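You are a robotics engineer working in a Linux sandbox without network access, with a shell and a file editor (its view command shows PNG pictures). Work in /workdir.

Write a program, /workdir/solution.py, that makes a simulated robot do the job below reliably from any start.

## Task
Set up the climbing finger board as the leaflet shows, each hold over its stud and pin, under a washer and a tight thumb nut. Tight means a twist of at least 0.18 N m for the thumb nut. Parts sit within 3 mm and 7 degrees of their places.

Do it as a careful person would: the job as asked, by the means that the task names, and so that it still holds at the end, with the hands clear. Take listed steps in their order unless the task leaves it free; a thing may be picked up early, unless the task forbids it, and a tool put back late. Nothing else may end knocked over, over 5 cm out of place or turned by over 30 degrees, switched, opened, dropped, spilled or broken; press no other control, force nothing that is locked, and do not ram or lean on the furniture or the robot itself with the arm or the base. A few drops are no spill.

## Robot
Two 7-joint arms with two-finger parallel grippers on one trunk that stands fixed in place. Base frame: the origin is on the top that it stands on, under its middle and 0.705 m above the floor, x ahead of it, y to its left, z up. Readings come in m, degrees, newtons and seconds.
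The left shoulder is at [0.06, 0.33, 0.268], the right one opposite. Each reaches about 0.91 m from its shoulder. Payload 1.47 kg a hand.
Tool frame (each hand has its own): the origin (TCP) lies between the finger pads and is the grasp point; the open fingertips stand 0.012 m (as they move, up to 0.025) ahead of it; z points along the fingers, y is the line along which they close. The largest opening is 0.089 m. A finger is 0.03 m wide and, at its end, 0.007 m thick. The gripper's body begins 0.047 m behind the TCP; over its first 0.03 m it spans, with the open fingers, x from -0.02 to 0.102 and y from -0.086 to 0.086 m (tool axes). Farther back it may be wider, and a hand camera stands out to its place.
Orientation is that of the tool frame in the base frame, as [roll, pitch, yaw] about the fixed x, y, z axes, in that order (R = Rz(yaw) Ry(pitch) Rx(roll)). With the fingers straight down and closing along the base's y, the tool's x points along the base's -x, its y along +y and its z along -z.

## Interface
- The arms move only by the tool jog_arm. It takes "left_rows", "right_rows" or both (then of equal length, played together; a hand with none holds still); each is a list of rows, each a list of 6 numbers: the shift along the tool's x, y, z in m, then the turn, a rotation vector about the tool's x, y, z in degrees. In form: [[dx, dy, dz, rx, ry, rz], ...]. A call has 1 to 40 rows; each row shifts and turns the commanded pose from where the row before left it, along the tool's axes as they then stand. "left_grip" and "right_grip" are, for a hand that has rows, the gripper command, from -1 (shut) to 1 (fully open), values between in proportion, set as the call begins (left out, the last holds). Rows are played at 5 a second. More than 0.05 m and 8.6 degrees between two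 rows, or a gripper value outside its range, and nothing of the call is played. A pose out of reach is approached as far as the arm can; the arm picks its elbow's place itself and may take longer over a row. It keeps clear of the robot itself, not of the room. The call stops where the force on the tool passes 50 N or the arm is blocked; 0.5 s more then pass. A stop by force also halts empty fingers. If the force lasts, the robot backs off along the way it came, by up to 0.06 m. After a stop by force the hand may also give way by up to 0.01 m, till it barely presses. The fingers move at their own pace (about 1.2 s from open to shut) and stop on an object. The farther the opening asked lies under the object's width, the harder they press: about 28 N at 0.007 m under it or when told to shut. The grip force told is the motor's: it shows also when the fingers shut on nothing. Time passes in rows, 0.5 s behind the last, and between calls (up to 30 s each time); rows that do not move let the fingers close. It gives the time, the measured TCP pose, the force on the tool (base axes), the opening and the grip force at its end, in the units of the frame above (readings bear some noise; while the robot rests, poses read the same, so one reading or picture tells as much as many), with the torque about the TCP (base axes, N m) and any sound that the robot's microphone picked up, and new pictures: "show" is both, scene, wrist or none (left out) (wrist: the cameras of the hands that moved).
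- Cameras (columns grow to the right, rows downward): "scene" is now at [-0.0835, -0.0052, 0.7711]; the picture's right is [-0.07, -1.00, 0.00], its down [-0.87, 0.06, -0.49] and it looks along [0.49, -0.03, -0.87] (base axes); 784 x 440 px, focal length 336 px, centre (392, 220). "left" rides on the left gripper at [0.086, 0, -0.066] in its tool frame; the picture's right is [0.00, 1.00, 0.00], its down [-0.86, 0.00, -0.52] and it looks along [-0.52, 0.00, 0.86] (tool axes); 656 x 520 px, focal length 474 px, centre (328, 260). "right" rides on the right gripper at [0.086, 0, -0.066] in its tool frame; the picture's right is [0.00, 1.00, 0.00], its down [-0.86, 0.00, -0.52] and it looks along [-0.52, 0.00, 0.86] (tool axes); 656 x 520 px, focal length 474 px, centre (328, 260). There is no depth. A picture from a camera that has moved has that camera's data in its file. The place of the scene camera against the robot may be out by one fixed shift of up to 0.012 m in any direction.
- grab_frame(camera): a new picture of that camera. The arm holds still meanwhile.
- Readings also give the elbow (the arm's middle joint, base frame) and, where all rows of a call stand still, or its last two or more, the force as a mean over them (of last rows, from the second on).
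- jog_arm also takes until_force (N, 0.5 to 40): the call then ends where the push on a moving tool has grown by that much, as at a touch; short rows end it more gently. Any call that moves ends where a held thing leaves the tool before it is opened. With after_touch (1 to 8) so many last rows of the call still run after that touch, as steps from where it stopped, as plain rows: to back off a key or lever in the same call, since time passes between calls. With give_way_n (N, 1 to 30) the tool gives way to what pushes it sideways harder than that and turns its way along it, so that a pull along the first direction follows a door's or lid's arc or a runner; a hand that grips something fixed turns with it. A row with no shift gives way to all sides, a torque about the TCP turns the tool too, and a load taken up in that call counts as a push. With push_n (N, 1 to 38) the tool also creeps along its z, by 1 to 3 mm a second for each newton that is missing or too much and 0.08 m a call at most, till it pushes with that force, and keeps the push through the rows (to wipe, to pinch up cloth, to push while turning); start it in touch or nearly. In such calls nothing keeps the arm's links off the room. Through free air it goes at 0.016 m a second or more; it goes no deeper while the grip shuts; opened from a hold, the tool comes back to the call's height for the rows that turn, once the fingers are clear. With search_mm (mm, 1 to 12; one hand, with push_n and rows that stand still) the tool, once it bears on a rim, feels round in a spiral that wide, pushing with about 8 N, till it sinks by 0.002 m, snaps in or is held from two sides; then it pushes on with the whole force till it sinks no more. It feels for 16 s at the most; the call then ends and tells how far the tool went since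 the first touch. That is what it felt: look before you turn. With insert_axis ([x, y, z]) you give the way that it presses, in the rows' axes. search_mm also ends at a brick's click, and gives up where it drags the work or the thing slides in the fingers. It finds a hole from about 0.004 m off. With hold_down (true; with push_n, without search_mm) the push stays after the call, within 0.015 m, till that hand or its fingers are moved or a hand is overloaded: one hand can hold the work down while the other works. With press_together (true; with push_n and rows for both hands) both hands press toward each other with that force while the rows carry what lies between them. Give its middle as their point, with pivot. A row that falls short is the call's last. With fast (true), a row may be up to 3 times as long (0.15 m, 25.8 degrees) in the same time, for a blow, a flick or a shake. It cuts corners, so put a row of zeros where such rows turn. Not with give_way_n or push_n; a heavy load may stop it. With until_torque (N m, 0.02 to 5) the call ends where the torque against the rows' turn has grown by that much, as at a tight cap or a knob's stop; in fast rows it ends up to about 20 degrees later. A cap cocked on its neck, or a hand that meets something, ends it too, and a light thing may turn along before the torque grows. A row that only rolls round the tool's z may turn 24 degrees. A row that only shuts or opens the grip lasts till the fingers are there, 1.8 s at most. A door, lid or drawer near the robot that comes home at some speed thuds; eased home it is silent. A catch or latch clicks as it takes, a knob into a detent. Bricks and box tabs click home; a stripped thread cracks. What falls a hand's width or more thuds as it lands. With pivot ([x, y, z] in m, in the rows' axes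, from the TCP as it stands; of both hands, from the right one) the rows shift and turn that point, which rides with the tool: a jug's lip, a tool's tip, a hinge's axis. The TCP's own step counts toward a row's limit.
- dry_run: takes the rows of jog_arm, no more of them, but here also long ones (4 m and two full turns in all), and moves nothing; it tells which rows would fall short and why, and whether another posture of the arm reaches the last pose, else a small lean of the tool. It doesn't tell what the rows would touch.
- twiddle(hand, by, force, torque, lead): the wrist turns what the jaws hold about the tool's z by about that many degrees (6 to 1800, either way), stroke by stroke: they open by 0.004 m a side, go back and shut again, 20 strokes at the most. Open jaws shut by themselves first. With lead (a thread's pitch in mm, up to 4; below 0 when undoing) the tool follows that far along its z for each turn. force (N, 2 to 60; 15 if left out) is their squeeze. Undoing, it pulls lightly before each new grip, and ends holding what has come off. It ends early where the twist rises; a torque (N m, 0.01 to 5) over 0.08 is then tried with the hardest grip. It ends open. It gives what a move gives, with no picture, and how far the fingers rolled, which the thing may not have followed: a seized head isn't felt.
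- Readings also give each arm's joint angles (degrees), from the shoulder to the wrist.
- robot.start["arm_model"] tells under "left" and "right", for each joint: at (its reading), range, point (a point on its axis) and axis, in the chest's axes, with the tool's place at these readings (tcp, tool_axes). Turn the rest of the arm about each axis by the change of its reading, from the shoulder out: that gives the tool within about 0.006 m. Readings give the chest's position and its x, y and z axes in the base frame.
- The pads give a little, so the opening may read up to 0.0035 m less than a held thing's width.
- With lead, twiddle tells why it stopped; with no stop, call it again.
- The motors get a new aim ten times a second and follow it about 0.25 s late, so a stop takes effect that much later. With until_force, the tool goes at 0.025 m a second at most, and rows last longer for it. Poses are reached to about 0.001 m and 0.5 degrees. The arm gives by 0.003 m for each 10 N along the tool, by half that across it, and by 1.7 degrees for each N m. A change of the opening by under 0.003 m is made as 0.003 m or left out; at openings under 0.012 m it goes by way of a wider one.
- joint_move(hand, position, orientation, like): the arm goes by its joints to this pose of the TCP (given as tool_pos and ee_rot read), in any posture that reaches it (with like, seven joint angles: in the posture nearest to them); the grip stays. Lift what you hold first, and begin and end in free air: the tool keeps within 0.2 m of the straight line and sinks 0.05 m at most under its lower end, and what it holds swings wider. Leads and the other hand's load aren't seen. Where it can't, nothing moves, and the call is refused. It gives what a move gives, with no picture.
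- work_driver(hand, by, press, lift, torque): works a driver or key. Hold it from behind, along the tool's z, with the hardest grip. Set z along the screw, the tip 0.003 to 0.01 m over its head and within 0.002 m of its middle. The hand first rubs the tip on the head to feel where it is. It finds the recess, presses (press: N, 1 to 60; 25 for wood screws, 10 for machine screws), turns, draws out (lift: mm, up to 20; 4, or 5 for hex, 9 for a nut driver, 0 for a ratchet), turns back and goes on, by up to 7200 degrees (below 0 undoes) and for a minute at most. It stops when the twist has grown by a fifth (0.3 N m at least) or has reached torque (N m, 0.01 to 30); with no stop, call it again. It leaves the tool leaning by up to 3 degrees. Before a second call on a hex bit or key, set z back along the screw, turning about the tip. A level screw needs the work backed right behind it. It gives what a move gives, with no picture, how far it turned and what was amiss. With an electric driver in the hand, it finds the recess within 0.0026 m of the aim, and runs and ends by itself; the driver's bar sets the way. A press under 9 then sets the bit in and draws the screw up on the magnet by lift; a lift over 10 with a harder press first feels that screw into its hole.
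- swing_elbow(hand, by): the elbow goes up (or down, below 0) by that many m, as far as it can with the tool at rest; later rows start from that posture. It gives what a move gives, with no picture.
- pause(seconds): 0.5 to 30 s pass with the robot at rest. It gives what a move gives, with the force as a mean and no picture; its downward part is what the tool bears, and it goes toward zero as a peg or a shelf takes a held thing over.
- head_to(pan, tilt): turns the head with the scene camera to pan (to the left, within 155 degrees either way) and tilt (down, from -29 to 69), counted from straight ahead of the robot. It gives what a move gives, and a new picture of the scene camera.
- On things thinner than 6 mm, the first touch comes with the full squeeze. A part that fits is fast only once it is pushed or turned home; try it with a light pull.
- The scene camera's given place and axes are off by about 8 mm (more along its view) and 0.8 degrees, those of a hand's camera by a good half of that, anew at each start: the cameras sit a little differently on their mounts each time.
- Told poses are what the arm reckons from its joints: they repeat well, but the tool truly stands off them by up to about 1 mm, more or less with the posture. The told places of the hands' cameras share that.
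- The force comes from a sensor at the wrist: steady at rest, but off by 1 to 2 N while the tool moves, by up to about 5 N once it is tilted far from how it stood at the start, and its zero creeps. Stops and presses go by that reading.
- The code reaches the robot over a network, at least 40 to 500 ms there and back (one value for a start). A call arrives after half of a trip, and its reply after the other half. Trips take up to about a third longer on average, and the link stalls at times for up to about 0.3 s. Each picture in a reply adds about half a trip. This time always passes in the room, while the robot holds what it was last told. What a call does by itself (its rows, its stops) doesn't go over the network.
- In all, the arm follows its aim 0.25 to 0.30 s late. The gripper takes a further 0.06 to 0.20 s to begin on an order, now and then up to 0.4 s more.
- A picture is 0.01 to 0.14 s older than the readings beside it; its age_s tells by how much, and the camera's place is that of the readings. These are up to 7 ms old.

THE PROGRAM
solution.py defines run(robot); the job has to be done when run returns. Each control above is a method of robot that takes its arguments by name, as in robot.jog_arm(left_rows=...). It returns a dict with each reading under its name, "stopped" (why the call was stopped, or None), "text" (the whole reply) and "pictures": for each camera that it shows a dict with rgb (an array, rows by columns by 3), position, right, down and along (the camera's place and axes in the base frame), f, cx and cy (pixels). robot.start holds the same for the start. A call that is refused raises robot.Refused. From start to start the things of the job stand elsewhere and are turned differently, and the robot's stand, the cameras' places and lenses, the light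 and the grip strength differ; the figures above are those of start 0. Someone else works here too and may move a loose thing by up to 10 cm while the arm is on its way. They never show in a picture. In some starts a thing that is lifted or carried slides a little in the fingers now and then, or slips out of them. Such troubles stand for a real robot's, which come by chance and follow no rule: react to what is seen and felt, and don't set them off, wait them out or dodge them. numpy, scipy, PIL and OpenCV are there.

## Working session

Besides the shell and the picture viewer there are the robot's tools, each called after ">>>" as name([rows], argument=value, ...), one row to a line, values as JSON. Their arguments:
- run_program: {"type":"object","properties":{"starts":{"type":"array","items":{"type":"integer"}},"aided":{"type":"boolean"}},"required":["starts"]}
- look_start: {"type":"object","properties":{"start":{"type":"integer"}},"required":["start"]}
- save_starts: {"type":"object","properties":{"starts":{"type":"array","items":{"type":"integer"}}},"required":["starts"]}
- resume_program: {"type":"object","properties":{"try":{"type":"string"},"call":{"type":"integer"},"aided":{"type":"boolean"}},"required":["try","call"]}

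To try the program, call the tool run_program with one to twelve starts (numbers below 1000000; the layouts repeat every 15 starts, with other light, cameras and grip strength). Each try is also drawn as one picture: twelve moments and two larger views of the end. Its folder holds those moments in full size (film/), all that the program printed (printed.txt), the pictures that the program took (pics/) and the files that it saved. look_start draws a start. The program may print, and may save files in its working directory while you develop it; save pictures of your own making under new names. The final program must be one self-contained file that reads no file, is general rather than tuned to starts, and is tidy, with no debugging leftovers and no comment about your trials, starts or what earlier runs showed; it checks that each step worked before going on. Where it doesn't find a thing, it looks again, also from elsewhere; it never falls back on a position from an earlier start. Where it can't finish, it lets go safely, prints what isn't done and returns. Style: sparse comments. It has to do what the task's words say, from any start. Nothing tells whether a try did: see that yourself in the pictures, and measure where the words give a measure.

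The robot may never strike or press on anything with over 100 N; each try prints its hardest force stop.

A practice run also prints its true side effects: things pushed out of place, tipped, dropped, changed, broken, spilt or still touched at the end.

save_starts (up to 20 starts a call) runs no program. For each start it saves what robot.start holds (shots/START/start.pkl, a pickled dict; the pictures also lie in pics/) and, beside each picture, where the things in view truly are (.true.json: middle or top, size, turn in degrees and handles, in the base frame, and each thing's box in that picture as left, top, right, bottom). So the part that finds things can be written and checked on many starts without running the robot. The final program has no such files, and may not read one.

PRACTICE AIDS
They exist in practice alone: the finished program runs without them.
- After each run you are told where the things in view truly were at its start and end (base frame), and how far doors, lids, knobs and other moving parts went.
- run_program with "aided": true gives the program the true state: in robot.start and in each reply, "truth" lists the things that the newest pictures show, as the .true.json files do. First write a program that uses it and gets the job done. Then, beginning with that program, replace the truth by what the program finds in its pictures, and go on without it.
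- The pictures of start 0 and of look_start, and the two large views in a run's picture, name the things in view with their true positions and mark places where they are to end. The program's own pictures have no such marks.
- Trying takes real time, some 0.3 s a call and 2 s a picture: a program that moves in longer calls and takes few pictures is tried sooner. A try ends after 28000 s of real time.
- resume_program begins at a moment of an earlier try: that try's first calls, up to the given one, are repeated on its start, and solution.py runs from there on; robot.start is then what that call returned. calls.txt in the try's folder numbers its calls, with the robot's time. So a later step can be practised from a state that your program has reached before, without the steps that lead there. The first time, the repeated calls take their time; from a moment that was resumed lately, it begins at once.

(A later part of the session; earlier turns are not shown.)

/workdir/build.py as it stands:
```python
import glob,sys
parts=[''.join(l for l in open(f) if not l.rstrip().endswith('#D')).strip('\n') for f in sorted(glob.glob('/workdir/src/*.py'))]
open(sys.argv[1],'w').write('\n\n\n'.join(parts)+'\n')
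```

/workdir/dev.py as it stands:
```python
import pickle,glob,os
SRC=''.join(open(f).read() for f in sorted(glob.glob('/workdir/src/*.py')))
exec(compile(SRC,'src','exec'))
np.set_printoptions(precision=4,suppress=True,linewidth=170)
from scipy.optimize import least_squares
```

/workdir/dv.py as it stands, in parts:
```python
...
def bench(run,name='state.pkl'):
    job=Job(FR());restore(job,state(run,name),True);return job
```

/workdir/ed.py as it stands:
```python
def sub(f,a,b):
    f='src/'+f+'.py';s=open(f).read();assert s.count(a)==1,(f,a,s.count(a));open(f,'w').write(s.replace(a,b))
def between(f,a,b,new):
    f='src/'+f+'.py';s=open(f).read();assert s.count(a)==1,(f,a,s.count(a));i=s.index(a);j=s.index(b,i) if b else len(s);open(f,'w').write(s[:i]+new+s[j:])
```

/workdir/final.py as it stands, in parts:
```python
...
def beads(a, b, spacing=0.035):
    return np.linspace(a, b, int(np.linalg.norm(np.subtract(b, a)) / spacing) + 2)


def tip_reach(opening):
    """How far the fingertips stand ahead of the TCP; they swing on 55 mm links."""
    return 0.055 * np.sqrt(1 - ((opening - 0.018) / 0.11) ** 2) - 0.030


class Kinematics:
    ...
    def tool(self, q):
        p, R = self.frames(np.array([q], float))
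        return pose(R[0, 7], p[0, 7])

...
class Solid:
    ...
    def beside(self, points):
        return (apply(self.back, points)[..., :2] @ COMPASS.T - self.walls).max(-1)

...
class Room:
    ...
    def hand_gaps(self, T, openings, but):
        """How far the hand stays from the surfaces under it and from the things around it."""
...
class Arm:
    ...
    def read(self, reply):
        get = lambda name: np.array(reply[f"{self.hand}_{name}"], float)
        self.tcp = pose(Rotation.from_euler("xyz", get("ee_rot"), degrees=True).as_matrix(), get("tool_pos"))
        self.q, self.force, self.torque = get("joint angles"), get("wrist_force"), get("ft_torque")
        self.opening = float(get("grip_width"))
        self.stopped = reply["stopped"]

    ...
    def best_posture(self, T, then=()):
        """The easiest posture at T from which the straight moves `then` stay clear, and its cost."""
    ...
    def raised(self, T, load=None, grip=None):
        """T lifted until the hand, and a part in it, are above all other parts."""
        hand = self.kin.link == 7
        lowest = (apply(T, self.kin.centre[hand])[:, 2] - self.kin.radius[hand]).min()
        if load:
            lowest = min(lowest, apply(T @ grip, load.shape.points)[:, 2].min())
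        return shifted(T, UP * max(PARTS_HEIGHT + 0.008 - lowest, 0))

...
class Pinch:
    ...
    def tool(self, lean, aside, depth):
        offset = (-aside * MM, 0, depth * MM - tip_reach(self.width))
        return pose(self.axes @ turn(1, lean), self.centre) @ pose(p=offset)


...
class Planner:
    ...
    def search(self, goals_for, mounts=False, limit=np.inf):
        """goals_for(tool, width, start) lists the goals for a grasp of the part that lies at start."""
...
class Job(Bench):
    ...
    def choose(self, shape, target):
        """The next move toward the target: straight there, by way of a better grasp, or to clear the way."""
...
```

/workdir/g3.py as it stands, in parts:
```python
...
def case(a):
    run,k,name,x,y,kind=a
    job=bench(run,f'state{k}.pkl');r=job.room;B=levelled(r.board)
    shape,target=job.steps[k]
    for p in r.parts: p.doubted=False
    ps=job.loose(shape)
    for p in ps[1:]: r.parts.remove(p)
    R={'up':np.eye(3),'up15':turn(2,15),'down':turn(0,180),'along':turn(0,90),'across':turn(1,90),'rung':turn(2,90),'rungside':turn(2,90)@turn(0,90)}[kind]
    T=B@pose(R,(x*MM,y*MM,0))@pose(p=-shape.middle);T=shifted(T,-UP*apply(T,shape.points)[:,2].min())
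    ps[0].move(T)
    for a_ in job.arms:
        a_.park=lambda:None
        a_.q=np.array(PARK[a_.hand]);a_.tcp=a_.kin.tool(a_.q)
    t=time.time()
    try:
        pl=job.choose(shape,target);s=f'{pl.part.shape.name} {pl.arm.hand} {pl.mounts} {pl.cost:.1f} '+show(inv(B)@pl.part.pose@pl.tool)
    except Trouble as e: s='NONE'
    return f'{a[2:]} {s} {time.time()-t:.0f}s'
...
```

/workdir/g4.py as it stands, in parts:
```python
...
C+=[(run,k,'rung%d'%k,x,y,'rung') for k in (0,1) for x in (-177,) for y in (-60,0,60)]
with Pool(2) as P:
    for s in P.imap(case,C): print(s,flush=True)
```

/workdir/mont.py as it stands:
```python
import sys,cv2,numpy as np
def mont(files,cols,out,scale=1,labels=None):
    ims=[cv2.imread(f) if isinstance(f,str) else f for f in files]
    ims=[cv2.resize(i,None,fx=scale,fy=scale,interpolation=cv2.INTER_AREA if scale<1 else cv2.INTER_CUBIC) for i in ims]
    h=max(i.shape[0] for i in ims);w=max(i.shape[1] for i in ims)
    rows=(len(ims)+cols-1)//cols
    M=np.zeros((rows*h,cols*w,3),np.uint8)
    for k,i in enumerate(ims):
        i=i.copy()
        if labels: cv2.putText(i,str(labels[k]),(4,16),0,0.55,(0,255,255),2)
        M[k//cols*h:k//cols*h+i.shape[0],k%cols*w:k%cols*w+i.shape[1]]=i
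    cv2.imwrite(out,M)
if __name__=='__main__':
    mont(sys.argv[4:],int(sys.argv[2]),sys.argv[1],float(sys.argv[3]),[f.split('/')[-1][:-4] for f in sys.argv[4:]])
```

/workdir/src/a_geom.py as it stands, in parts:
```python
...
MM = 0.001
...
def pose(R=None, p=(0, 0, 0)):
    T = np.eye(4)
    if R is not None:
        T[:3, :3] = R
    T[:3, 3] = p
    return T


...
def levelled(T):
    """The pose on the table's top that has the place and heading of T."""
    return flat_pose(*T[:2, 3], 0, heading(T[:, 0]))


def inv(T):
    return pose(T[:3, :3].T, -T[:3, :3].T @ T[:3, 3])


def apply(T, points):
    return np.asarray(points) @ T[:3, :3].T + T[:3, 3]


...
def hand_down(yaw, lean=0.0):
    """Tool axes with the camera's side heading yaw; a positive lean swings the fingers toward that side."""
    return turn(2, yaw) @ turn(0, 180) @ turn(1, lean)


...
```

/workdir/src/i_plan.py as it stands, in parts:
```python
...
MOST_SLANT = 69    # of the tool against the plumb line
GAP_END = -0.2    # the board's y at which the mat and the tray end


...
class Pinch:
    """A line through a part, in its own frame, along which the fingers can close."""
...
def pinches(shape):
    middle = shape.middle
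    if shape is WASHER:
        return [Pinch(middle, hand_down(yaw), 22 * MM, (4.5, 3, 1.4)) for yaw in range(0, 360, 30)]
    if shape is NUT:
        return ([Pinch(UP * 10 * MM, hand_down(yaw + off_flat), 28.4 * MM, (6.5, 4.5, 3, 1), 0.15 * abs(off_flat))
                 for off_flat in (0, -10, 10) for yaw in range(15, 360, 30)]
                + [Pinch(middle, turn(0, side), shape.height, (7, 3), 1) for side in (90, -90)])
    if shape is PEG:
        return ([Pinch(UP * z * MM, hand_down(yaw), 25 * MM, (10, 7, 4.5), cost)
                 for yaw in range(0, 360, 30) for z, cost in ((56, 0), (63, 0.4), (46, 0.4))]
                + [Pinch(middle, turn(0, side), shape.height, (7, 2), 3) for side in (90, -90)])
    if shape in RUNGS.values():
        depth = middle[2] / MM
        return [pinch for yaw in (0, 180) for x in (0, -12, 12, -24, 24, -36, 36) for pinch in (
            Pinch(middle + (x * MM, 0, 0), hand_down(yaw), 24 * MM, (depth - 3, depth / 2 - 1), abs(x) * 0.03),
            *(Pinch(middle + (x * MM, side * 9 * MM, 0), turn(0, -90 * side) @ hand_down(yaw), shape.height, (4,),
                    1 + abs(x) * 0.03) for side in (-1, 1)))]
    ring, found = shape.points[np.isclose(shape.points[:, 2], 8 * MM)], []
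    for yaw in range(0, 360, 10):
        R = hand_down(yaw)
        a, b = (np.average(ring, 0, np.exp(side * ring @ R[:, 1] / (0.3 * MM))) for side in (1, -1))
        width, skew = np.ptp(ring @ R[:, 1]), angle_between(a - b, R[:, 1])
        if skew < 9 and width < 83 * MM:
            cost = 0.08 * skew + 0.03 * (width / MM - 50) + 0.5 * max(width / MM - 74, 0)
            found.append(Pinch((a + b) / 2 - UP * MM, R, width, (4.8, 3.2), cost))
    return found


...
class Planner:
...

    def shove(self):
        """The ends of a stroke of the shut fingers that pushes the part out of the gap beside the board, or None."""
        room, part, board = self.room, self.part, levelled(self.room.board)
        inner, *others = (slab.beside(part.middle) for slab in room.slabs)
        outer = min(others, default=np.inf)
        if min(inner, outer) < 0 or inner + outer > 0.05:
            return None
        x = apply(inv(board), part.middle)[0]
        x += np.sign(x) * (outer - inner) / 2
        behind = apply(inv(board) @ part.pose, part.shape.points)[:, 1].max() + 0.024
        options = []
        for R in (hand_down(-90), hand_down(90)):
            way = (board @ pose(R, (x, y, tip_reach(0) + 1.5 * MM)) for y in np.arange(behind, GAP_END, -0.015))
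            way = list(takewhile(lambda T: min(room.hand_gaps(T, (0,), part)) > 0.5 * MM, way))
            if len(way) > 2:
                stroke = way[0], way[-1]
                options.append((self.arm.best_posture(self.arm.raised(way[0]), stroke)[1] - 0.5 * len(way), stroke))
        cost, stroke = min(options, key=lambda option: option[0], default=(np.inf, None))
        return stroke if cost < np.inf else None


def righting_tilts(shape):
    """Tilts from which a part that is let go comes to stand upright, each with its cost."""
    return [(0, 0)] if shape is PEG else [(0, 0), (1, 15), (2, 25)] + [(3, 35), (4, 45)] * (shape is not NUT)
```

```bash
cd /workdir; cat > e42.py <<'E'
from ed import *
sub('i_plan','''GAP_END = -0.2    # the board's y at which the mat and the tray end
''','''GAP_MOUTH = -0.142    # the board's y of a place past its corner, but well short of the table's edge
''')
between('i_plan','    def shove(self):','def righting_tilts','''    def shove(self):
        """The ends of a stroke of the shut fingers that pushes the part out of the gap beside the board, or None."""
        room, part, board = self.room, self.part, levelled(self.room.board)
        inner, *others = (slab.beside(part.middle) for slab in room.slabs)
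        outer, (x, y, _) = min(others, default=np.inf), apply(inv(board), part.middle)
        if min(inner, outer) < 0 or inner + outer > 0.05 or y < GAP_MOUTH + 0.01:
            return None
        x += np.sign(x) * (outer - inner) / 2
        touch = apply(inv(board) @ part.pose, part.shape.points)[:, 1].max() + 0.015
        places = beads(*((x, at, tip_reach(0) + 1.5 * MM) for at in (touch + 0.009, touch + GAP_MOUTH - y)), 0.012)
        options = []
        for yaw in (-90, 90):
            way = [board @ pose(hand_down(yaw), place) for place in places]
            way = list(takewhile(lambda T: min(room.hand_gaps(T, (0,), part)) > 0.5 * MM, way))
            if len(way) > 2:
                stroke = way[0], way[-1]
                options.append((self.arm.best_posture(self.arm.raised(way[0]), stroke)[1] - 0.5 * len(way), stroke))
        cost, stroke = min(options, key=lambda option: option[0], default=(np.inf, None))
        return stroke if cost < np.inf else None


''')
sub('i_plan','''(depth - 3, depth / 2 - 1), abs(x) * 0.03),
''','''(depth - 3, depth / 2 - 1), abs(x) * 0.03),
            Pinch(middle + (x * MM, 0, 0), hand_down(yaw), 24 * MM, (depth - 9.5,), 4 + abs(x) * 0.03),
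''')
E
python e42.py; OMP_NUM_THREADS=1 timeout 560 python g4.py | tail -n +7 | cut -c1-130; python - <<'E'
s=open('/workdir/g3.py').read()
a=s.index("C=[");b=s.index("with Pool")
s=s[:a]+"""C=[(run,6,'washer',x,-142,'up') for x in (172,177,182)]
C+=[(run,10,'nut',x,-142,k) for x in (175,179) for k in ('down','along')]
C+=[(run,k,'rung%d'%k,x,-142,kd) for k in (0,1) for x in (-172.5,-177,-181.5) for kd in ('rung','rungside')]
"""+s[b:]
s=s.replace("except Trouble as e","except AttributeError as e")
open('/workdir/g5.py','w').write(s)
E
OMP_NUM_THREADS=1 timeout 500 python g5.py | tail -n +7 | cut -c1-150
```

```text
('washer', 172, -100, 'up') left None 0s
('washer', 172, 0, 'up') left ['p[176.7   34.83  25.76] rpy[180.   0.  90.]', 'p[176.7  -46.48  25.76] rpy[180.   0.  90.]'] 0s
('washer', 172, 80, 'up') left ['p[176.53 114.83  25.76] rpy[180.   0. -90.]', 'p[176.53 -46.87  25.76] rpy[180.   0. -90.]'] 0s
('washer', 172, 100, 'up') left None 0s
('washer', 183, -100, 'up') left None 0s
('washer', 183, 0, 'up') left ['p[176.7   34.83  25.76] rpy[180.   0.  90.]', 'p[176.7  -46.48  25.76] rpy[180.   0.  90.]'] 0s
('washer', 183, 80, 'up') left ['p[176.53 114.83  25.76] rpy[180.   0. -90.]', 'p[176.53 -46.87  25.76] rpy[180.   0. -90.]'] 0s
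('washer', 183, 100, 'up') left None 0s
('nut', 177, -60, 'down') left ['p[176.23 -21.3   25.76] rpy[180.   0.  90.]', 'p[176.23 -55.43  25.76] rpy[180.   0.  90.]'] 0s
('nut', 177, 0, 'down') left ['p[176.29  38.7   25.76] rpy[180.   0.  90.]', 'p[176.29 -54.22  25.76] rpy[180.   0.  90.]'] 0s
('nut', 177, 60, 'down') left ['p[176.35  98.7   25.76] rpy[180.   0. -90.]', 'p[176.35 -53.69  25.76] rpy[180.   0. -90.]'] 0s
('nut', 177, -60, 'down') left ['p[177.47 -21.3   25.76] rpy[180.   0.  90.]', 'p[177.47 -55.42  25.76] rpy[180.   0.  90.]'] 0s
('nut', 177, 0, 'down') left ['p[177.19  38.7   25.76] rpy[180.   0.  90.]', 'p[177.19 -54.22  25.76] rpy[180.   0.  90.]'] 0s
('nut', 177, 60, 'down') left ['p[176.92  98.7   25.76] rpy[180.   0. -90.]', 'p[176.92 -53.69  25.76] rpy[180.   0. -90.]'] 0s
('nut', -177, -60, 'down') right ['p[-176.41  -21.3    25.76] rpy[180.   0.  90.]', 'p[-176.41 -112.3    25.76] rpy[180.   0.  90.
('nut', -177, 0, 'down') right ['p[-176.6    38.7    25.76] rpy[180.   0.  90.]', 'p[-176.6  -112.3    25.76] rpy[180.   0.  90.]'
('nut', -177, 60, 'down') left ['p[-176.79   98.7    25.76] rpy[180.   0. -90.]', 'p[-176.79 -112.3    25.76] rpy[180.   0. -90.]'
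('peg', 177, -60, 'along') left ['p[177.34  -1.    25.76] rpy[180.   0.  90.]', 'p[177.34 -92.    25.76] rpy[180.   0.  90.]'] 0s
('peg', 177, 60, 'along') left ['p[176.91 119.    25.76] rpy[180.   0. -90.]', 'p[176.91 -92.    25.76] rpy[180.   0. -90.]'] 0s
('peg', -177, -60, 'along') right ['p[-176.53   -1.     25.76] rpy[180.   0.  90.]', 'p[-176.53  -92.     25.76] rpy[180.   0.  90
('peg', -177, 60, 'along') left ['p[-176.8   119.     25.76] rpy[180.   0. -90.]', 'p[-176.8   -92.     25.76] rpy[180.   0. -90.]
('rung0', -177, -60, 'rung') right ['p[-176.86   10.     25.76] rpy[180.   0.  90.]', 'p[-176.86  -81.     25.76] rpy[180.   0.  9
('rung0', -177, 0, 'rung') right ['p[-176.75   70.     25.76] rpy[180.   0.  90.]', 'p[-176.75  -81.     25.76] rpy[180.   0.  90.
('rung0', -177, 60, 'rung') left ['p[-176.63  130.     25.76] rpy[180.   0. -90.]', 'p[-176.63  -81.     25.76] rpy[180.   0. -90.
('rung1', -177, -60, 'rung') right ['p[-177.17   10.     25.76] rpy[180.   0.  90.]', 'p[-177.17  -81.     25.76] rpy[180.   0.  9
('rung1', -177, 0, 'rung') right ['p[-177.18   70.     25.76] rpy[180.   0.  90.]', 'p[-177.18  -81.     25.76] rpy[180.   0.  90.
('rung1', -177, 60, 'rung') left ['p[-177.2   130.     25.76] rpy[180.   0. -90.]', 'p[-177.2   -81.     25.76] rpy[180.   0. -90.
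('washer', 172, -142, 'up') washer left True 4.4 p[ 177.   -142.     25.56] rpy[180.   0.   0.] 1s
('washer', 177, -142, 'up') washer left True 4.2 p[ 177.   -142.     25.56] rpy[180.   0.   0.] 1s
('washer', 182, -142, 'up') washer left True 4.4 p[ 177.   -142.     25.56] rpy[180.   0.   0.] 1s
('nut', 175, -142, 'down') thumb nut left False 16.8 p[ 161.75 -145.55   27.82] rpy[180. -55.  15.] 21s
('nut', 175, -142, 'along') thumb nut left False 9.5 p[ 170.28 -144.     32.33] rpy[165.   0.  90.] 18s
('nut', 179, -142, 'down') thumb nut left False 17.1 p[ 165.75 -145.55   27.82] rpy[180. -55.  15.] 14s
('nut', 179, -142, 'along') thumb nut left False 9.5 p[ 174.28 -144.     32.33] rpy[165.   0.  90.] 18s
('rung0', -172.5, -142, 'rung') dark rung right True 2.3 p[-172.5  -142.     27.92] rpy[180.   0.  90.] 1s
('rung0', -172.5, -142, 'rungside') dark rung right False 7.7 p[-172.5  -143.83   41.91] rpy[180.  -5.  90.] 12s
('rung0', -177, -142, 'rung') dark rung right True 6.3 p[-177.   -142.     34.42] rpy[180.   0.  90.] 1s
('rung0', -177, -142, 'rungside') dark rung right False 7.7 p[-177.   -143.83   41.91] rpy[180.  -5.  90.] 12s
('rung0', -181.5, -142, 'rung') dark rung right True 6.3 p[-181.5  -142.     34.42] rpy[180.   0.  90.] 1s
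('rung0', -181.5, -142, 'rungside') dark rung right False 7.7 p[-181.5  -143.83   41.91] rpy[180.  -5.  90.] 12s
('rung1', -172.5, -142, 'rung') pale rung right True 2.2 p[-172.5  -142.     27.92] rpy[180.   0.  90.] 1s
('rung1', -172.5, -142, 'rungside') pale rung right False 7.7 p[-172.5  -143.83   41.88] rpy[180.  -5.  90.] 11s
('rung1', -177, -142, 'rung') pale rung right True 6.4 p[-177.   -142.     34.42] rpy[180.   0.  90.] 1s
('rung1', -177, -142, 'rungside') pale rung right False 7.7 p[-177.   -143.83   41.88] rpy[180.  -5.  90.] 12s
('rung1', -181.5, -142, 'rung') pale rung right True 6.4 p[-181.5  -142.     34.42] rpy[180.   0.  90.] 1s
('rung1', -181.5, -142, 'rungside') pale rung right False 7.7 p[-181.5  -143.83   41.88] rpy[180.  -5.  90.] 12s
```

```bash
cd /workdir; cat runs/02[4-9]_start*/log.txt 2>/dev/null | grep -E "PLAN (dark|pale)" | sed -E 's/.*rung (True|False) (left|right) cost ([0-9]+)\..*/\1 \3/' | sort | uniq -c; cp gapsol.py solution.py
```

```text
      1 False 7
     24 True 1
     27 True 2
     14 True 3
      3 True 4
      3 True 5
      6 True 6
      9 True 7
```

>>> run_program(starts=[17,19,22,23], aided=true)

```text
start 17: the program ran to its end; ended at 2049 s after 886 calls; force stops 0; side effects: none; picture: runs/033_start17/film.png
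truly, at the start (base frame, m): red climbing hold middle [0.255, -0.083, 0.02], turned 33.0 degrees; thick washer middle [0.683, 0.148, 0.018], turned 45.0 degrees; blue climbing hold middle [0.232, -0.325, 0.02], turned 156.0 degrees; thick washer middle [0.724, 0.19, 0.018], turned 45.0 degrees; yellow climbing hold middle [0.166, -0.187, 0.02], turned 45.0 degrees; thick washer middle [0.765, 0.231, 0.018], turned 45.0 degrees; green climbing hold middle [0.389, -0.209, 0.02], turned -116.0 degrees; thick washer middle [0.806, 0.272, 0.018], turned 45.0 degrees; dark finger rung middle [0.175, -0.069, 0.019], turned 45.0 degrees; pale finger rung middle [0.072, -0.16, 0.016], turned 34.0 degrees; climbing peg middle [0.703, 0.383, 0.044], turned -1.0 degrees; climbing peg middle [0.527, 0.351, 0.044], turned 106.0 degrees; climbing peg middle [0.617, 0.303, 0.044], turned -17.0 degrees; thumb nut middle [0.829, 0.221, 0.013], turned -112.0 degrees; thumb nut middle [0.777, 0.161, 0.01], turned 95.0 degrees; thumb nut middle [0.552, 0.245, 0.017], turned -142.0 degrees
truly, at the end (base frame, m): red climbing hold middle [0.29, 0.058, 0.037], turned 44.0 degrees; blue climbing hold middle [0.45, 0.205, 0.037], turned 134.0 degrees; thick washer middle [0.454, 0.21, 0.05], turned 16.0 degrees; yellow climbing hold middle [0.378, -0.021, 0.037], turned -46.0 degrees; green climbing hold middle [0.531, 0.131, 0.037], turned -136.0 degrees; thick washer middle [0.527, 0.135, 0.05], turned 55.0 degrees; dark finger rung middle [0.358, 0.149, 0.036], turned 44.0 degrees; pale finger rung middle [0.394, 0.111, 0.033], turned -136.0 degrees; climbing peg middle [0.439, 0.008, 0.041], turned -16.0 degrees; climbing peg middle [0.496, 0.063, 0.041], turned 94.0 degrees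; climbing peg middle [0.436, 0.069, 0.041], turned -32.0 degrees; thumb nut middle [0.528, 0.135, 0.06], turned -95.0 degrees; thumb nut middle [0.372, -0.027, 0.06], turned 83.0 degrees; thumb nut middle [0.297, 0.051, 0.06], turned -161.0 degrees; thumb nut middle [0.455, 0.21, 0.06], turned -37.0 degrees; coffee dripper middle [0.616, 0.767, 0.159], turned -55.0 degrees
truly, parts that move: coffee mill crank turns from 0 (shut) to 360 (open) degrees: 0 at the start, 0 to 0 on the way, 0 at the end; coffee mill drawer slides from 0 (shut) to 75 (open) mm: 0 at the start, 0 to 0 on the way, 0 at the end

start 19: the program ran to its end; ended at 2055 s after 875 calls; force stops 0; side effects: none; picture: runs/033_start19/film.png
truly, at the start (base frame, m): red climbing hold middle [0.253, -0.106, 0.02], turned 53.0 degrees; thick washer middle [0.683, 0.148, 0.018], turned 45.0 degrees; blue climbing hold middle [0.239, -0.344, 0.02], turned 77.0 degrees; thick washer middle [0.724, 0.19, 0.018], turned 45.0 degrees; thick washer middle [0.765, 0.231, 0.018], turned 45.0 degrees; thick washer middle [0.806, 0.272, 0.018], turned 45.0 degrees; dark finger rung middle [0.175, -0.069, 0.019], turned 45.0 degrees; pale finger rung middle [0.262, -0.272, 0.016], turned 135.0 degrees; climbing peg middle [0.61, 0.274, 0.044], turned 11.0 degrees; climbing peg middle [0.701, 0.284, 0.044], turned 174.0 degrees; climbing peg middle [0.493, 0.33, 0.044], turned 44.0 degrees; thumb nut middle [0.798, 0.168, 0.014], turned -137.0 degrees; thumb nut middle [0.756, 0.143, 0.01], turned 69.0 degrees; thumb nut middle [0.605, 0.457, 0.017], turned 140.0 degrees; thumb nut middle [0.686, 0.214, 0.017], turned -48.0 degrees; finger board leaflet middle [0.239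, 0.27, 0.133], turned 45.0 degrees
truly, at the end (base frame, m): red climbing hold middle [0.294, 0.056, 0.037], turned 45.0 degrees; blue climbing hold middle [0.451, 0.207, 0.037], turned 134.0 degrees; thick washer middle [0.455, 0.212, 0.05], turned 29.0 degrees; yellow climbing hold middle [0.382, -0.021, 0.037], turned -45.0 degrees; thick washer middle [0.53, 0.138, 0.05], turned -61.0 degrees; green climbing hold middle [0.533, 0.134, 0.037], turned -135.0 degrees; thick washer middle [0.377, -0.026, 0.05], turned 30.0 degrees; dark finger rung middle [0.36, 0.149, 0.036], turned -135.0 degrees; pale finger rung middle [0.397, 0.112, 0.033], turned -135.0 degrees; climbing peg middle [0.443, 0.009, 0.041], turned -4.0 degrees; climbing peg middle [0.5, 0.066, 0.041], turned 136.0 degrees; climbing peg middle [0.439, 0.07, 0.041], turned 30.0 degrees; thumb nut middle [0.53, 0.137, 0.06], turned -90.0 degrees; thumb nut middle [0.377, -0.026, 0.06], turned 35.0 degrees; thumb nut middle [0.3, 0.05, 0.06], turned 122.0 degrees; thumb nut middle [0.455, 0.212, 0.06], turned -67.0 degrees
truly, parts that move: coffee mill crank turns from 0 (shut) to 360 (open) degrees: 0 at the start, 0 to 0 on the way, 0 at the end; coffee mill drawer slides from 0 (shut) to 75 (open) mm: 0 at the start, 0 to 0 on the way, 0 at the end

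start 22: the program ran to its end; ended at 2438 s after 1068 calls; force stops 0; side effects: none; picture: runs/033_start22/film.png
truly, at the start (base frame, m): red climbing hold middle [0.279, -0.082, 0.02], turned 113.0 degrees; thick washer middle [0.683, 0.148, 0.018], turned 45.0 degrees; blue climbing hold middle [0.281, -0.265, 0.02], turned -63.0 degrees; thick washer middle [0.724, 0.19, 0.018], turned 45.0 degrees; yellow climbing hold middle [0.166, -0.187, 0.02], turned 45.0 degrees; thick washer middle [0.765, 0.231, 0.018], turned 45.0 degrees; green climbing hold middle [0.389, -0.211, 0.02], turned -170.0 degrees; thick washer middle [0.806, 0.272, 0.018], turned 45.0 degrees; dark finger rung middle [0.062, -0.186, 0.017], turned 66.0 degrees; pale finger rung middle [0.145, -0.069, 0.016], turned -125.0 degrees; climbing peg middle [0.574, 0.518, 0.012], turned 47.0 degrees; climbing peg middle [0.593, 0.398, 0.044], turned 30.0 degrees; climbing peg middle [0.589, 0.313, 0.044], turned 112.0 degrees; thumb nut middle [0.822, 0.214, 0.013], turned 68.0 degrees; thumb nut middle [0.488, 0.331, 0.017], turned 17.0 degrees; thumb nut middle [0.719, 0.419, 0.013], turned 62.0 degrees
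truly, at the end (base frame, m): red climbing hold middle [0.293, 0.057, 0.037], turned 45.0 degrees; thick washer middle [0.529, 0.138, 0.05], turned -4.0 degrees; blue climbing hold middle [0.45, 0.207, 0.037], turned 135.0 degrees; thick washer middle [0.299, 0.051, 0.05], turned 28.0 degrees; yellow climbing hold middle [0.381, -0.02, 0.037], turned -45.0 degrees; thick washer middle [0.454, 0.212, 0.05], turned 57.0 degrees; green climbing hold middle [0.532, 0.135, 0.037], turned -135.0 degrees; thick washer middle [0.376, -0.026, 0.05], turned 33.0 degrees; dark finger rung middle [0.359, 0.15, 0.036], turned 45.0 degrees; pale finger rung middle [0.396, 0.113, 0.033], turned -135.0 degrees; climbing peg middle [0.499, 0.065, 0.041], turned -171.0 degrees; climbing peg middle [0.442, 0.01, 0.041], turned 14.0 degrees; climbing peg middle [0.438, 0.07, 0.041], turned 50.0 degrees; thumb nut middle [0.529, 0.138, 0.06], turned -36.0 degrees; thumb nut middle [0.455, 0.212, 0.06], turned -7.0 degrees; thumb nut middle [0.376, -0.026, 0.06], turned -1.0 degrees
truly, parts that move: coffee mill crank turns from 0 (shut) to 360 (open) degrees: 0 at the start, 0 to 0 on the way, 0 at the end; coffee mill drawer slides from 0 (shut) to 75 (open) mm: 0 at the start, 0 to 0 on the way, 0 at the end

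start 23: the program ran to its end; ended at 2363 s after 888 calls; force stops 0; side effects: none; picture: runs/033_start23/film.png
truly, at the start (base frame, m): red climbing hold middle [0.253, -0.106, 0.02], turned 53.0 degrees; thick washer middle [0.683, 0.148, 0.018], turned 45.0 degrees; blue climbing hold middle [0.228, -0.236, 0.02], turned -56.0 degrees; thick washer middle [0.724, 0.19, 0.018], turned 45.0 degrees; yellow climbing hold middle [0.166, -0.187, 0.02], turned 45.0 degrees; thick washer middle [0.765, 0.231, 0.018], turned 45.0 degrees; green climbing hold middle [0.377, -0.212, 0.02], turned -150.0 degrees; thick washer middle [0.806, 0.272, 0.018], turned 45.0 degrees; dark finger rung middle [0.175, -0.069, 0.019], turned 45.0 degrees; pale finger rung middle [0.081, -0.136, 0.016], turned 171.0 degrees; climbing peg middle [0.652, 0.335, 0.044], turned 17.0 degrees; climbing peg middle [0.599, 0.155, 0.034], turned -60.0 degrees; thumb nut middle [0.615, 0.492, 0.017], turned -116.0 degrees; thumb nut middle [0.71, 0.097, 0.01], turned -33.0 degrees; thumb nut middle [0.625, 0.291, 0.017], turned -75.0 degrees; thumb nut middle [0.581, 0.444, 0.017], turned 7.0 degrees
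truly, at the end (base frame, m): red climbing hold middle [0.294, 0.057, 0.037], turned 45.0 degrees; thick washer middle [0.301, 0.05, 0.05], turned 28.0 degrees; blue climbing hold middle [0.451, 0.207, 0.037], turned 133.0 degrees; thick washer middle [0.456, 0.212, 0.05], turned 24.0 degrees; yellow climbing hold middle [0.382, -0.021, 0.037], turned -45.0 degrees; thick washer middle [0.53, 0.137, 0.05], turned 64.0 degrees; green climbing hold middle [0.534, 0.133, 0.037], turned -135.0 degrees; thick washer middle [0.376, -0.026, 0.05], turned 26.0 degrees; dark finger rung middle [0.361, 0.149, 0.036], turned 45.0 degrees; pale finger rung middle [0.397, 0.112, 0.033], turned -135.0 degrees; climbing peg middle [0.5, 0.065, 0.041], turned -64.0 degrees; climbing peg middle [0.443, 0.009, 0.041], turned -41.0 degrees; climbing peg middle [0.44, 0.07, 0.041], turned -94.0 degrees; thumb nut middle [0.456, 0.212, 0.06], turned -127.0 degrees; thumb nut middle [0.53, 0.137, 0.06], turned -26.0 degrees; thumb nut middle [0.3, 0.05, 0.06], turned -86.0 degrees
truly, parts that move: coffee mill crank turns from 0 (shut) to 360 (open) degrees: 0 at the start, 0 to 0 on the way, 0 at the end
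```

```bash
cd /workdir; python build.py final.py; cp final.py solution.py; for s in 17 19 22 23; do echo == $s; grep -E "FAULT d|TROUBLE|SHOVE|leant|RECOVER" runs/033_start$s/log.txt | grep -v "slipped out" | cut -c1-150; done; cat > g6.py <<'E'
exec(open('dv.py').read())
import re
from multiprocessing import Pool
job=bench('029_start83','state0.pkl');PARK={}
for a in job.arms:
    PARK[a.hand]=a.best_posture(pose(hand_down(180),a.kin.shoulder+(0.36,0.18*np.sign(a.kin.shoulder[1]),0.1)))[0]
def case(a):
    run,k,c=a
    job=bench(run,f'state{k}.pkl');shape,target=job.steps[k]
    for a_ in job.arms: a_.park=lambda:None;a_.q=PARK[a_.hand];a_.tcp=a_.kin.tool(a_.q)
    pl=job.choose(shape,target)
    d=(apply(inv(pl.tool),shape.middle)[2]-tip_reach(pl.width))*-1e3
    return f'{run} {k} was {c} now {pl.mounts} {pl.cost:.1f} depth {d:.1f}'
C=[]
for f in sorted(glob.glob('runs/02[4-9]_start*/log.txt')):
    for k,n in enumerate(('dark','pale')):
        m=re.search(f'PLAN {n} rung \\w+ \\w+ cost ([0-9.]+)',open(f).read())
        if m and float(m[1])>4.5: C.append((f.split('/')[1],k,m[1]))
with Pool(2) as P:
    for s in P.imap(case,C): print(s,flush=True)
E
OMP_NUM_THREADS=1 timeout 500 python g6.py
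```

```text
== 17
[126 p35 t222 c49] FAULT drop pale rung p[-177.4 -29.2 29.5] r[-0.2 0.1 -89.9]
[138 p38 t243 c62] TROUBLE no grasp reaches the pale rung
[169 p47 t309 c78] SHOVE pale rung right ['p[-176.9 42.6 25.3] r[179.9 -0.1 90.0]', 'p[-176.9 -80.2 25.2] r[179.9 -0.1 90.0]']
[174 p47 t334 c78] TROUBLE no grasp reaches the pale rung
[354 p83 t627 c106] FAULT drop washer p[177.4 59.8 29.9] r[0.0 -0.2 -45.1]
[746 p144 t1831 c147] FAULT drop peg p[176.9 -45.2 35.1] r[-18.3 17.3 -137.7]
== 19
[132 p41 t240 c56] FAULT drop pale rung p[-175.9 61.7 29.6] r[-0.1 -0.1 89.9]
[147 p44 t271 c68] TROUBLE no grasp reaches the pale rung
[155 p47 t290 c76] SHOVE pale rung left ['p[-177.2 129.4 25.4] r[-179.9 0.0 -90.0]', 'p[-177.2 -80.9 25.3] r[-179.9 0.0 -90.0]']
[194 p47 t342 c76] TROUBLE no grasp reaches the pale rung
[212 p52 t372 c79] TROUBLE the right arm fell short: stopped in row 7 (right hand): the force on the tool changed by as much as was asked; the command
[225 p57 t391 c80] TROUBLE the right arm fell short: stopped in row 7 (right hand): the force on the tool changed by as much as was asked; the command
[241 p62 t416 c82] TROUBLE the right arm fell short: stopped in row 7 (right hand): the force on the tool changed by as much as was asked; the command
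[473 p104 t775 c105] FAULT drop washer p[176.8 29.9 29.9] r[-0.1 -0.1 -135.0]
[834 p169 t1998 c146] FAULT drop peg p[176.4 44.2 35.1] r[0.0 24.9 -89.8]
== 22
[102 p30 t188 c51] FAULT drop dark rung p[-177.6 60.4 29.6] r[0.1 0.2 -89.8]
[117 p33 t218 c61] TROUBLE no grasp reaches the dark rung
[149 p42 t288 c77] SHOVE dark rung left ['p[-177.1 126.8 25.7] r[-180.0 0.0 -90.0]', 'p[-177.1 -80.8 25.7] r[-180.0 0.0 -90.0]']
[179 p42 t336 c77] TROUBLE no grasp reaches the dark rung
[192 p47 t359 c80] TROUBLE the right arm fell short: stopped in row 9 (right hand): the force on the tool changed by as much as was asked; the command
[206 p52 t382 c82] TROUBLE the right arm fell short: stopped in row 9 (right hand): the force on the tool changed by as much as was asked; the command
[219 p57 t403 c83] TROUBLE the right arm fell short: stopped in row 9 (right hand): the force on the tool changed by as much as was asked; the command
[235 p62 t427 c85] TROUBLE the right arm fell short: stopped in row 9 (right hand): the force on the tool changed by as much as was asked; the command
[341 p87 t612 c98] TROUBLE the yellow hold is not where it was
[415 p102 t733 c104] FAULT drop washer p[176.7 0.1 30.0] r[0.0 0.0 -45.0]
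[551 p123 t909 c117] TROUBLE no grasp reaches the washer
[587 p132 t980 c125] SHOVE washer left ['p[176.6 43.0 24.9] r[180.0 0.1 -90.0]', 'p[176.6 -104.8 24.8] r[180.0 0.1 -90.0]']
[606 p132 t1010 c125] TROUBLE no grasp reaches the washer
[845 p173 t1896 c152] FAULT drop thumb nut p[178.0 -25.9 34.4] r[-22.2 20.6 -139.2]
[982 p196 t2275 c163] FAULT drop peg p[176.7 14.2 34.5] r[-18.3 17.5 -137.8]
[997 p201 t2303 c170] TROUBLE the peg is not where it was
== 23
[120 p35 t248 c43] FAULT drop pale rung p[-177.0 30.7 30.3] r[0.4 0.0 -90.0]
[132 p38 t272 c53] TROUBLE no grasp reaches the pale rung
[163 p47 t350 c69] SHOVE pale rung right ['p[-177.4 101.4 25.7] r[180.0 0.1 -90.0]', 'p[-177.4 -80.8 25.5] r[180.0 0.1 -90.0]']
[169 p47 t381 c69] TROUBLE no grasp reaches the pale rung
[255 p67 t556 c82] TROUBLE the yellow hold is not where it was
[413 p94 t836 c95] FAULT drop washer p[175.9 -30.0 29.7] r[-0.0 -0.1 0.2]
[468 p103 t925 c104] TROUBLE no grasp reaches the washer
[517 p112 t1020 c114] SHOVE washer left ['p[176.7 5.6 24.4] r[180.0 0.0 -90.0]', 'p[176.7 -116.2 24.3] r[180.0 0.0 -90.0]']
[539 p112 t1058 c114] TROUBLE no grasp reaches the washer
[591 p123 t1146 c119] FAULT drop thumb nut p[176.8 -25.9 34.8] r[-21.9 -20.7 139.0]
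[804 p165 t2222 c142] FAULT drop peg p[177.0 15.1 34.4] r[18.3 17.2 -42.1]
024_start33 1 was 5.2 now True 6.0 depth -0.6
024_start36 1 was 5.6 now True 6.1 depth -0.6
026_start39 1 was 6.7 now True 5.9 depth -0.6
027_start43 1 was 6.8 now True 7.3 depth 4.0
027_start44 1 was 7.4 now True 5.9 depth -0.6
027_start48 1 was 6.9 now True 7.4 depth 4.0
027_start51 1 was 7.2 now True 5.8 depth -0.6
027_start54 1 was 6.9 now True 6.8 depth -0.6
027_start61 1 was 5.8 now True 6.5 depth 4.0
027_start67 0 was 4.6 now True 5.0 depth 4.0
029_start66 1 was 7.0 now True 7.5 depth 4.0
029_start73 1 was 7.0 now True 7.5 depth 4.0
029_start74 1 was 7.4 now True 6.3 depth -0.6
029_start78 1 was 6.7 now True 6.5 depth -0.6
029_start81 1 was 7.3 now True 6.0 depth -0.6
029_start84 1 was 6.3 now True 6.1 depth -0.6
029_start88 1 was 7.2 now True 5.9 depth -0.6
```

```bash
cd /workdir; grep -A26 -m1 "^\[194 p47" runs/033_start19/log.txt | cut -c1-330 | sed -E 's/stopped in row.*\] F/.. F/' ; grep -A34 -m1 "^\[179 p42" runs/033_start22/log.txt | grep -E "PLAN|jog_arm|closed" | sed -E 's/stopped in row.*\] F/.. F/' | cut -c1-200
```

```text
[194 p47 t342 c76] hemmed [ 169.5  -48.2 -100.8  113.3  -52.5   66.9   45.6] gap 47.9 real 53.8 z 118.3
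[194 p47 t342 c76] TROUBLE no grasp reaches the pale rung
[204 p50 t355 c78] look_around [ 0.4  -0.14  0.01] 3 [] 17
[204 p50 t355 c79] PLAN pale rung True right cost 2.3 p[394.3 -128.9 28.9] r[180.0 -0.0 135.2] -> p[397.1 111.4 54.2] r[-180.0 -0.1 -135.1] open 29
[209 p51 t365 c79] track pale rung p[394.2 -129.5 0.4] r[0.0 0.0 -44.9] sc 0.89 h 1.00 seen 0.93 last 0.93 moved 0.9 turn 0.1
[211 p52 t369 c79] track pale rung p[394.3 -129.6 0.1] r[0.0 0.0 -44.9] sc 0.82 h 1.00 seen 0.97 last 0.76 moved 0.4 turn 0.0
[212 p52 t372 c79]    right jog_arm {'until_force': 6} | stopped in row 7 (right hand): the force on the tool changed by as much as was asked; the commanded  | right joints allow a turn about the tool's z of: [270.0, -120.0] ~ F [ 0.1  0.2 -0.3] z33.7
[212 p52 t372 c79] TROUBLE the right arm fell short: stopped in row 7 (right hand): the force on the tool changed by as much as was asked; the commanded pose now lies on the row's line, as far along as the tool got
[220 p55 t381 c79] look_around [ 0.39 -0.13  0.01] 3 [] 17
[220 p55 t381 c80] PLAN pale rung True right cost 3.3 p[394.3 -129.3 28.7] r[-180.0 -0.0 135.1] -> p[397.1 111.4 54.2] r[180.0 0.1 44.9] open 29
[222 p56 t385 c80] track pale rung p[394.0 -129.3 0.1] r[0.0 0.0 -45.0] sc 0.89 h 1.00 seen 0.94 last 0.94 moved 0.7 turn 0.1
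[224 p57 t389 c80] track pale rung p[394.1 -129.4 -0.1] r[0.0 0.0 -44.9] sc 0.85 h 1.00 seen 0.97 last 0.87 moved 0.3 turn 0.1
[225 p57 t391 c80]    right jog_arm {'until_force': 6} | stopped in row 7 (right hand): the force on the tool changed by as much as was asked; the commanded  | right joints allow a turn about the tool's z of: [270.0, -120.0] ~ F [ 0.4  0.  -0.6] z33.5
[225 p57 t391 c80] TROUBLE the right arm fell short: stopped in row 7 (right hand): the force on the tool changed by as much as was asked; the commanded pose now lies on the row's line, as far along as the tool got
[233 p60 t400 c81] look_around [ 0.39 -0.13  0.01] 3 [] 17
[233 p60 t400 c82] PLAN pale rung True right cost 4.0 p[394.3 -129.5 27.9] r[180.0 -0.0 -44.8] -> p[397.1 111.4 54.2] r[180.0 0.1 44.9] open 29
[238 p61 t409 c82] track pale rung p[393.7 -128.9 -0.2] r[0.0 -0.0 -44.9] sc 0.93 h 1.00 seen 1.00 last 0.96 moved 0.9 turn 0.1
[240 p62 t414 c82] track pale rung p[393.7 -128.7 -0.3] r[0.0 0.0 -44.9] sc 0.92 h 0.98 seen 1.00 last 0.94 moved 0.2 turn 0.0
[241 p62 t416 c82]    right jog_arm {'until_force': 6} | stopped in row 7 (right hand): the force on the tool changed by as much as was asked; the commanded  | right joints allow a turn about the tool's z of: [130.0, -240.0] ~ F [ 0.3  0.2 -0.2] z33.5
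[241 p62 t416 c82] TROUBLE the right arm fell short: stopped in row 7 (right hand): the force on the tool changed by as much as was asked; the commanded pose now lies on the row's line, as far along as the tool got
[249 p65 t426 c83] look_around [ 0.39 -0.13  0.01] 3 [] 17
[249 p65 t426 c84] PLAN pale rung True right cost 3.8 p[392.2 -127.0 31.9] r[-180.0 -30.0 -44.9] -> p[395.3 109.6 57.6] r[179.9 -29.9 44.9] open 29
[251 p66 t430 c84] track pale rung p[394.3 -129.4 0.2] r[0.5 -1.7 -44.9] sc 0.96 h 1.00 seen 1.00 last 0.96 moved 0.5 turn 1.8
[253 p67 t434 c84] track pale rung p[393.9 -129.1 -0.2] r[0.0 0.0 -44.9] sc 0.97 h 1.00 seen 0.91 last 0.98 moved 0.5 turn 1.8
[255 p67 t438 c84] closed 24.0 of 24.0 F [-0.3  0.7  0. ] p[-1.1 -0.3 -0.5] r[-0.2 0.0 -0.0]
[256 p67 t440 c84] lifted [ 0.1  0.2 -0.2]
[261 p68 t449 c84] in hand pale rung [0.38 0.17 0.06] [ 0.03 -2.62 -0.32] sc 0.77 h 0.59 seen 0.44 open 24.0
[187 p45 t348 c80] PLAN dark rung True right cost 1.7 p[394.3 -129.1 27.9] r[180.0 0.0 -44.8] -> p[360.3 148.7 53.9] r[180.0 0.0 45.0] open 29
[192 p47 t359 c80]    right jog_arm {'until_force': 6} | stopped in row 9 (right hand): the force on the tool changed by as much as was asked; the commanded  | right joints allow a turn about the tool
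[200 p50 t368 c81] PLAN dark rung True right cost 2.2 p[394.5 -129.0 27.9] r[180.0 -0.0 135.3] -> p[360.3 148.7 53.9] r[180.0 0.0 45.0] open 29
[206 p52 t382 c82]    right jog_arm {'until_force': 6} | stopped in row 9 (right hand): the force on the tool changed by as much as was asked; the commanded  | right joints allow a turn about the tool
[214 p55 t392 c83] PLAN dark rung True right cost 3.4 p[394.4 -128.5 27.9] r[180.0 0.0 135.2] -> p[360.3 148.7 53.9] r[-180.0 -0.0 -135.0] open 29
[219 p57 t403 c83]    right jog_arm {'until_force': 6} | stopped in row 9 (right hand): the force on the tool changed by as much as was asked; the commanded  | right joints allow a turn about the tool
[227 p60 t412 c84] PLAN dark rung True right cost 4.2 p[394.1 -128.6 28.0] r[-180.0 0.0 -44.7] -> p[360.3 148.7 53.9] r[180.0 0.0 45.0] open 29
[235 p62 t427 c85]    right jog_arm {'until_force': 6} | stopped in row 9 (right hand): the force on the tool changed by as much as was asked; the commanded  | right joints allow a turn about the tool
[243 p65 t437 c86] PLAN dark rung True right cost 3.9 p[393.4 -127.6 33.1] r[180.0 -30.0 -44.7] -> p[359.0 147.5 59.1] r[180.0 -30.0 45.0] open 29
[249 p67 t450 c86] closed 24.0 of 24.0 F [ 0.  -1.1 -0.1] p[-0.3 -0.2 0.2] r[0.2 0.1 -0.2]
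```

```bash
cd /workdir; python - <<'E'
from ed import *
sub('i_plan','(depth - 9.5,), 4 + abs(x) * 0.03)','(depth - 9.5,), 9 + abs(x) * 0.03)')
E
OMP_NUM_THREADS=1 timeout 400 python g6.py | awk '{print $NF}' | sort | uniq -c; sed -i 's/^C=\[(run,6.*$/C=[]/; s/^C+=\[(run,10.*$//; s/for kd in (.rung.,.rungside.)/for kd in ("rung",)/' g5.py; OMP_NUM_THREADS=1 timeout 150 python g5.py | tail -n +7 | cut -c1-130; python build.py final.py; cp final.py solution.py; cp -r src src_bak11; awk 'length>120' final.py; grep -nE "note\(|#D|open\(|save_state|pickle|truth" final.py; python -m pyflakes final.py 2>&1 | head; python -c "import ast;ast.parse(open('final.py').read())"; grep -n "#" final.py | grep -v -- "-----" | cut -c1-160
```

```text
     11 -0.6
      6 4.0
('rung0', -172.5, -142, 'rung') dark rung right True 2.3 p[-172.5  -142.     27.92] rpy[180.   0.  90.] 1s
('rung0', -177, -142, 'rung') dark rung right True 11.3 p[-177.   -142.     34.42] rpy[180.   0.  90.] 2s
('rung0', -181.5, -142, 'rung') dark rung right True 11.3 p[-181.5  -142.     34.42] rpy[180.   0.  90.] 2s
('rung1', -172.5, -142, 'rung') pale rung right True 2.2 p[-172.5  -142.     27.92] rpy[180.   0.  90.] 1s
('rung1', -177, -142, 'rung') pale rung right True 11.4 p[-177.   -142.     34.42] rpy[180.   0.  90.] 2s
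('rung1', -181.5, -142, 'rung') pale rung right True 11.4 p[-181.5  -142.     34.42] rpy[180.   0.  90.] 2s
python3.13: No module named pyflakes
133:LIMIT_SLACK = 2.3    # degrees; swinging the elbow brings a joint no nearer to its limit for sure
135:# Joint frame, two ends and radius of the capsules that cover the left arm; the right one mirrors it.
241:            for _ in range(2):    # the first joint stands still where it would pass its limit
355:STUDS = [(-112, 50, 90), (112, 55, 180), (-112, -58, 0), (112, -50, -90)]    # with the heading of the pin
397:# Middle and half width of the hue in degrees, then the range of the saturation.
504:                if colour == "yellow":    # it pales toward lemon in glare and deepens toward orange in shade
540:LOOSE = (20, 20, 20, 40, 40, 40)    # doubts about a pose: shifts in mm, then turns in degrees
547:    score: float    # the share of the edges in view that were found where they belong
548:    seen: float    # the share of the edges that were in view
549:    holes: float    # the score of the holes' rims alone
594:    count = 14 + 3 * len(views)    # pose, mount, bloom of outlines and of holes, shifts of the pictures
632:LEVELS = np.array([0, 9, 26]) * MM    # table, tray or mat, board
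859:LEAFLET_SIDE = np.array([[-0.003, 0.0], [0.149, 0.265], [0.193, 0.0]])    # foot, top edge and heel
897:        self.failures = []    # tool poses of the grasps that came to nothing
898:        self.sought = None    # the pose around which it was last looked for in vain
910:        self.trays = {}    # the mat or tray at each hand's end of the board, with its pose
1062:WANDER = 6    # degrees by which the arm may change its posture of its own accord in one row
1078:        self.load, self.grip = None, None    # the part in the fingers and its pose in the tool's frame
1080:        self.refused = []    # postures to which no way was found
1152:            self.play([shifted(self.tcp, UP * 0.5 * MM)])    # the elbow swings in steps; try from another posture
1423:PLAN_MIDDLE, PLAN_SCALE = (0.134, 0.0443), 0.314    # the panel "from above" on the leaflet's face
1425:WOOD_TINTS = ((1.14, 1.06), (1, 1), (0.78, 0.86))    # the board's red, green and blue, in dim and in bright light
1427:NUT_START = 7.5 * MM    # a nut rests this far over its seat until it is turned
1748:MOST_SLANT = 69    # of the tool against the plumb line
1749:GAP_MOUTH = -0.142    # the board's y of a place past its corner, but well short of the table's edge
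1756:    axes: np.ndarray    # of the tool, before it leans
1758:    depths: tuple    # how far past the line the fingertips may reach, in mm, best first
1806:    tool: np.ndarray    # in the part's frame
1808:    opening: float    # for the way down to the part
1809:    goal: np.ndarray    # of the part
1810:    release: float    # opening at the goal
2025:PITCH = 1.25    # mm
2026:TIGHT = 0.27    # N m
2063:        self.done = {}    # the part of each finished step
```

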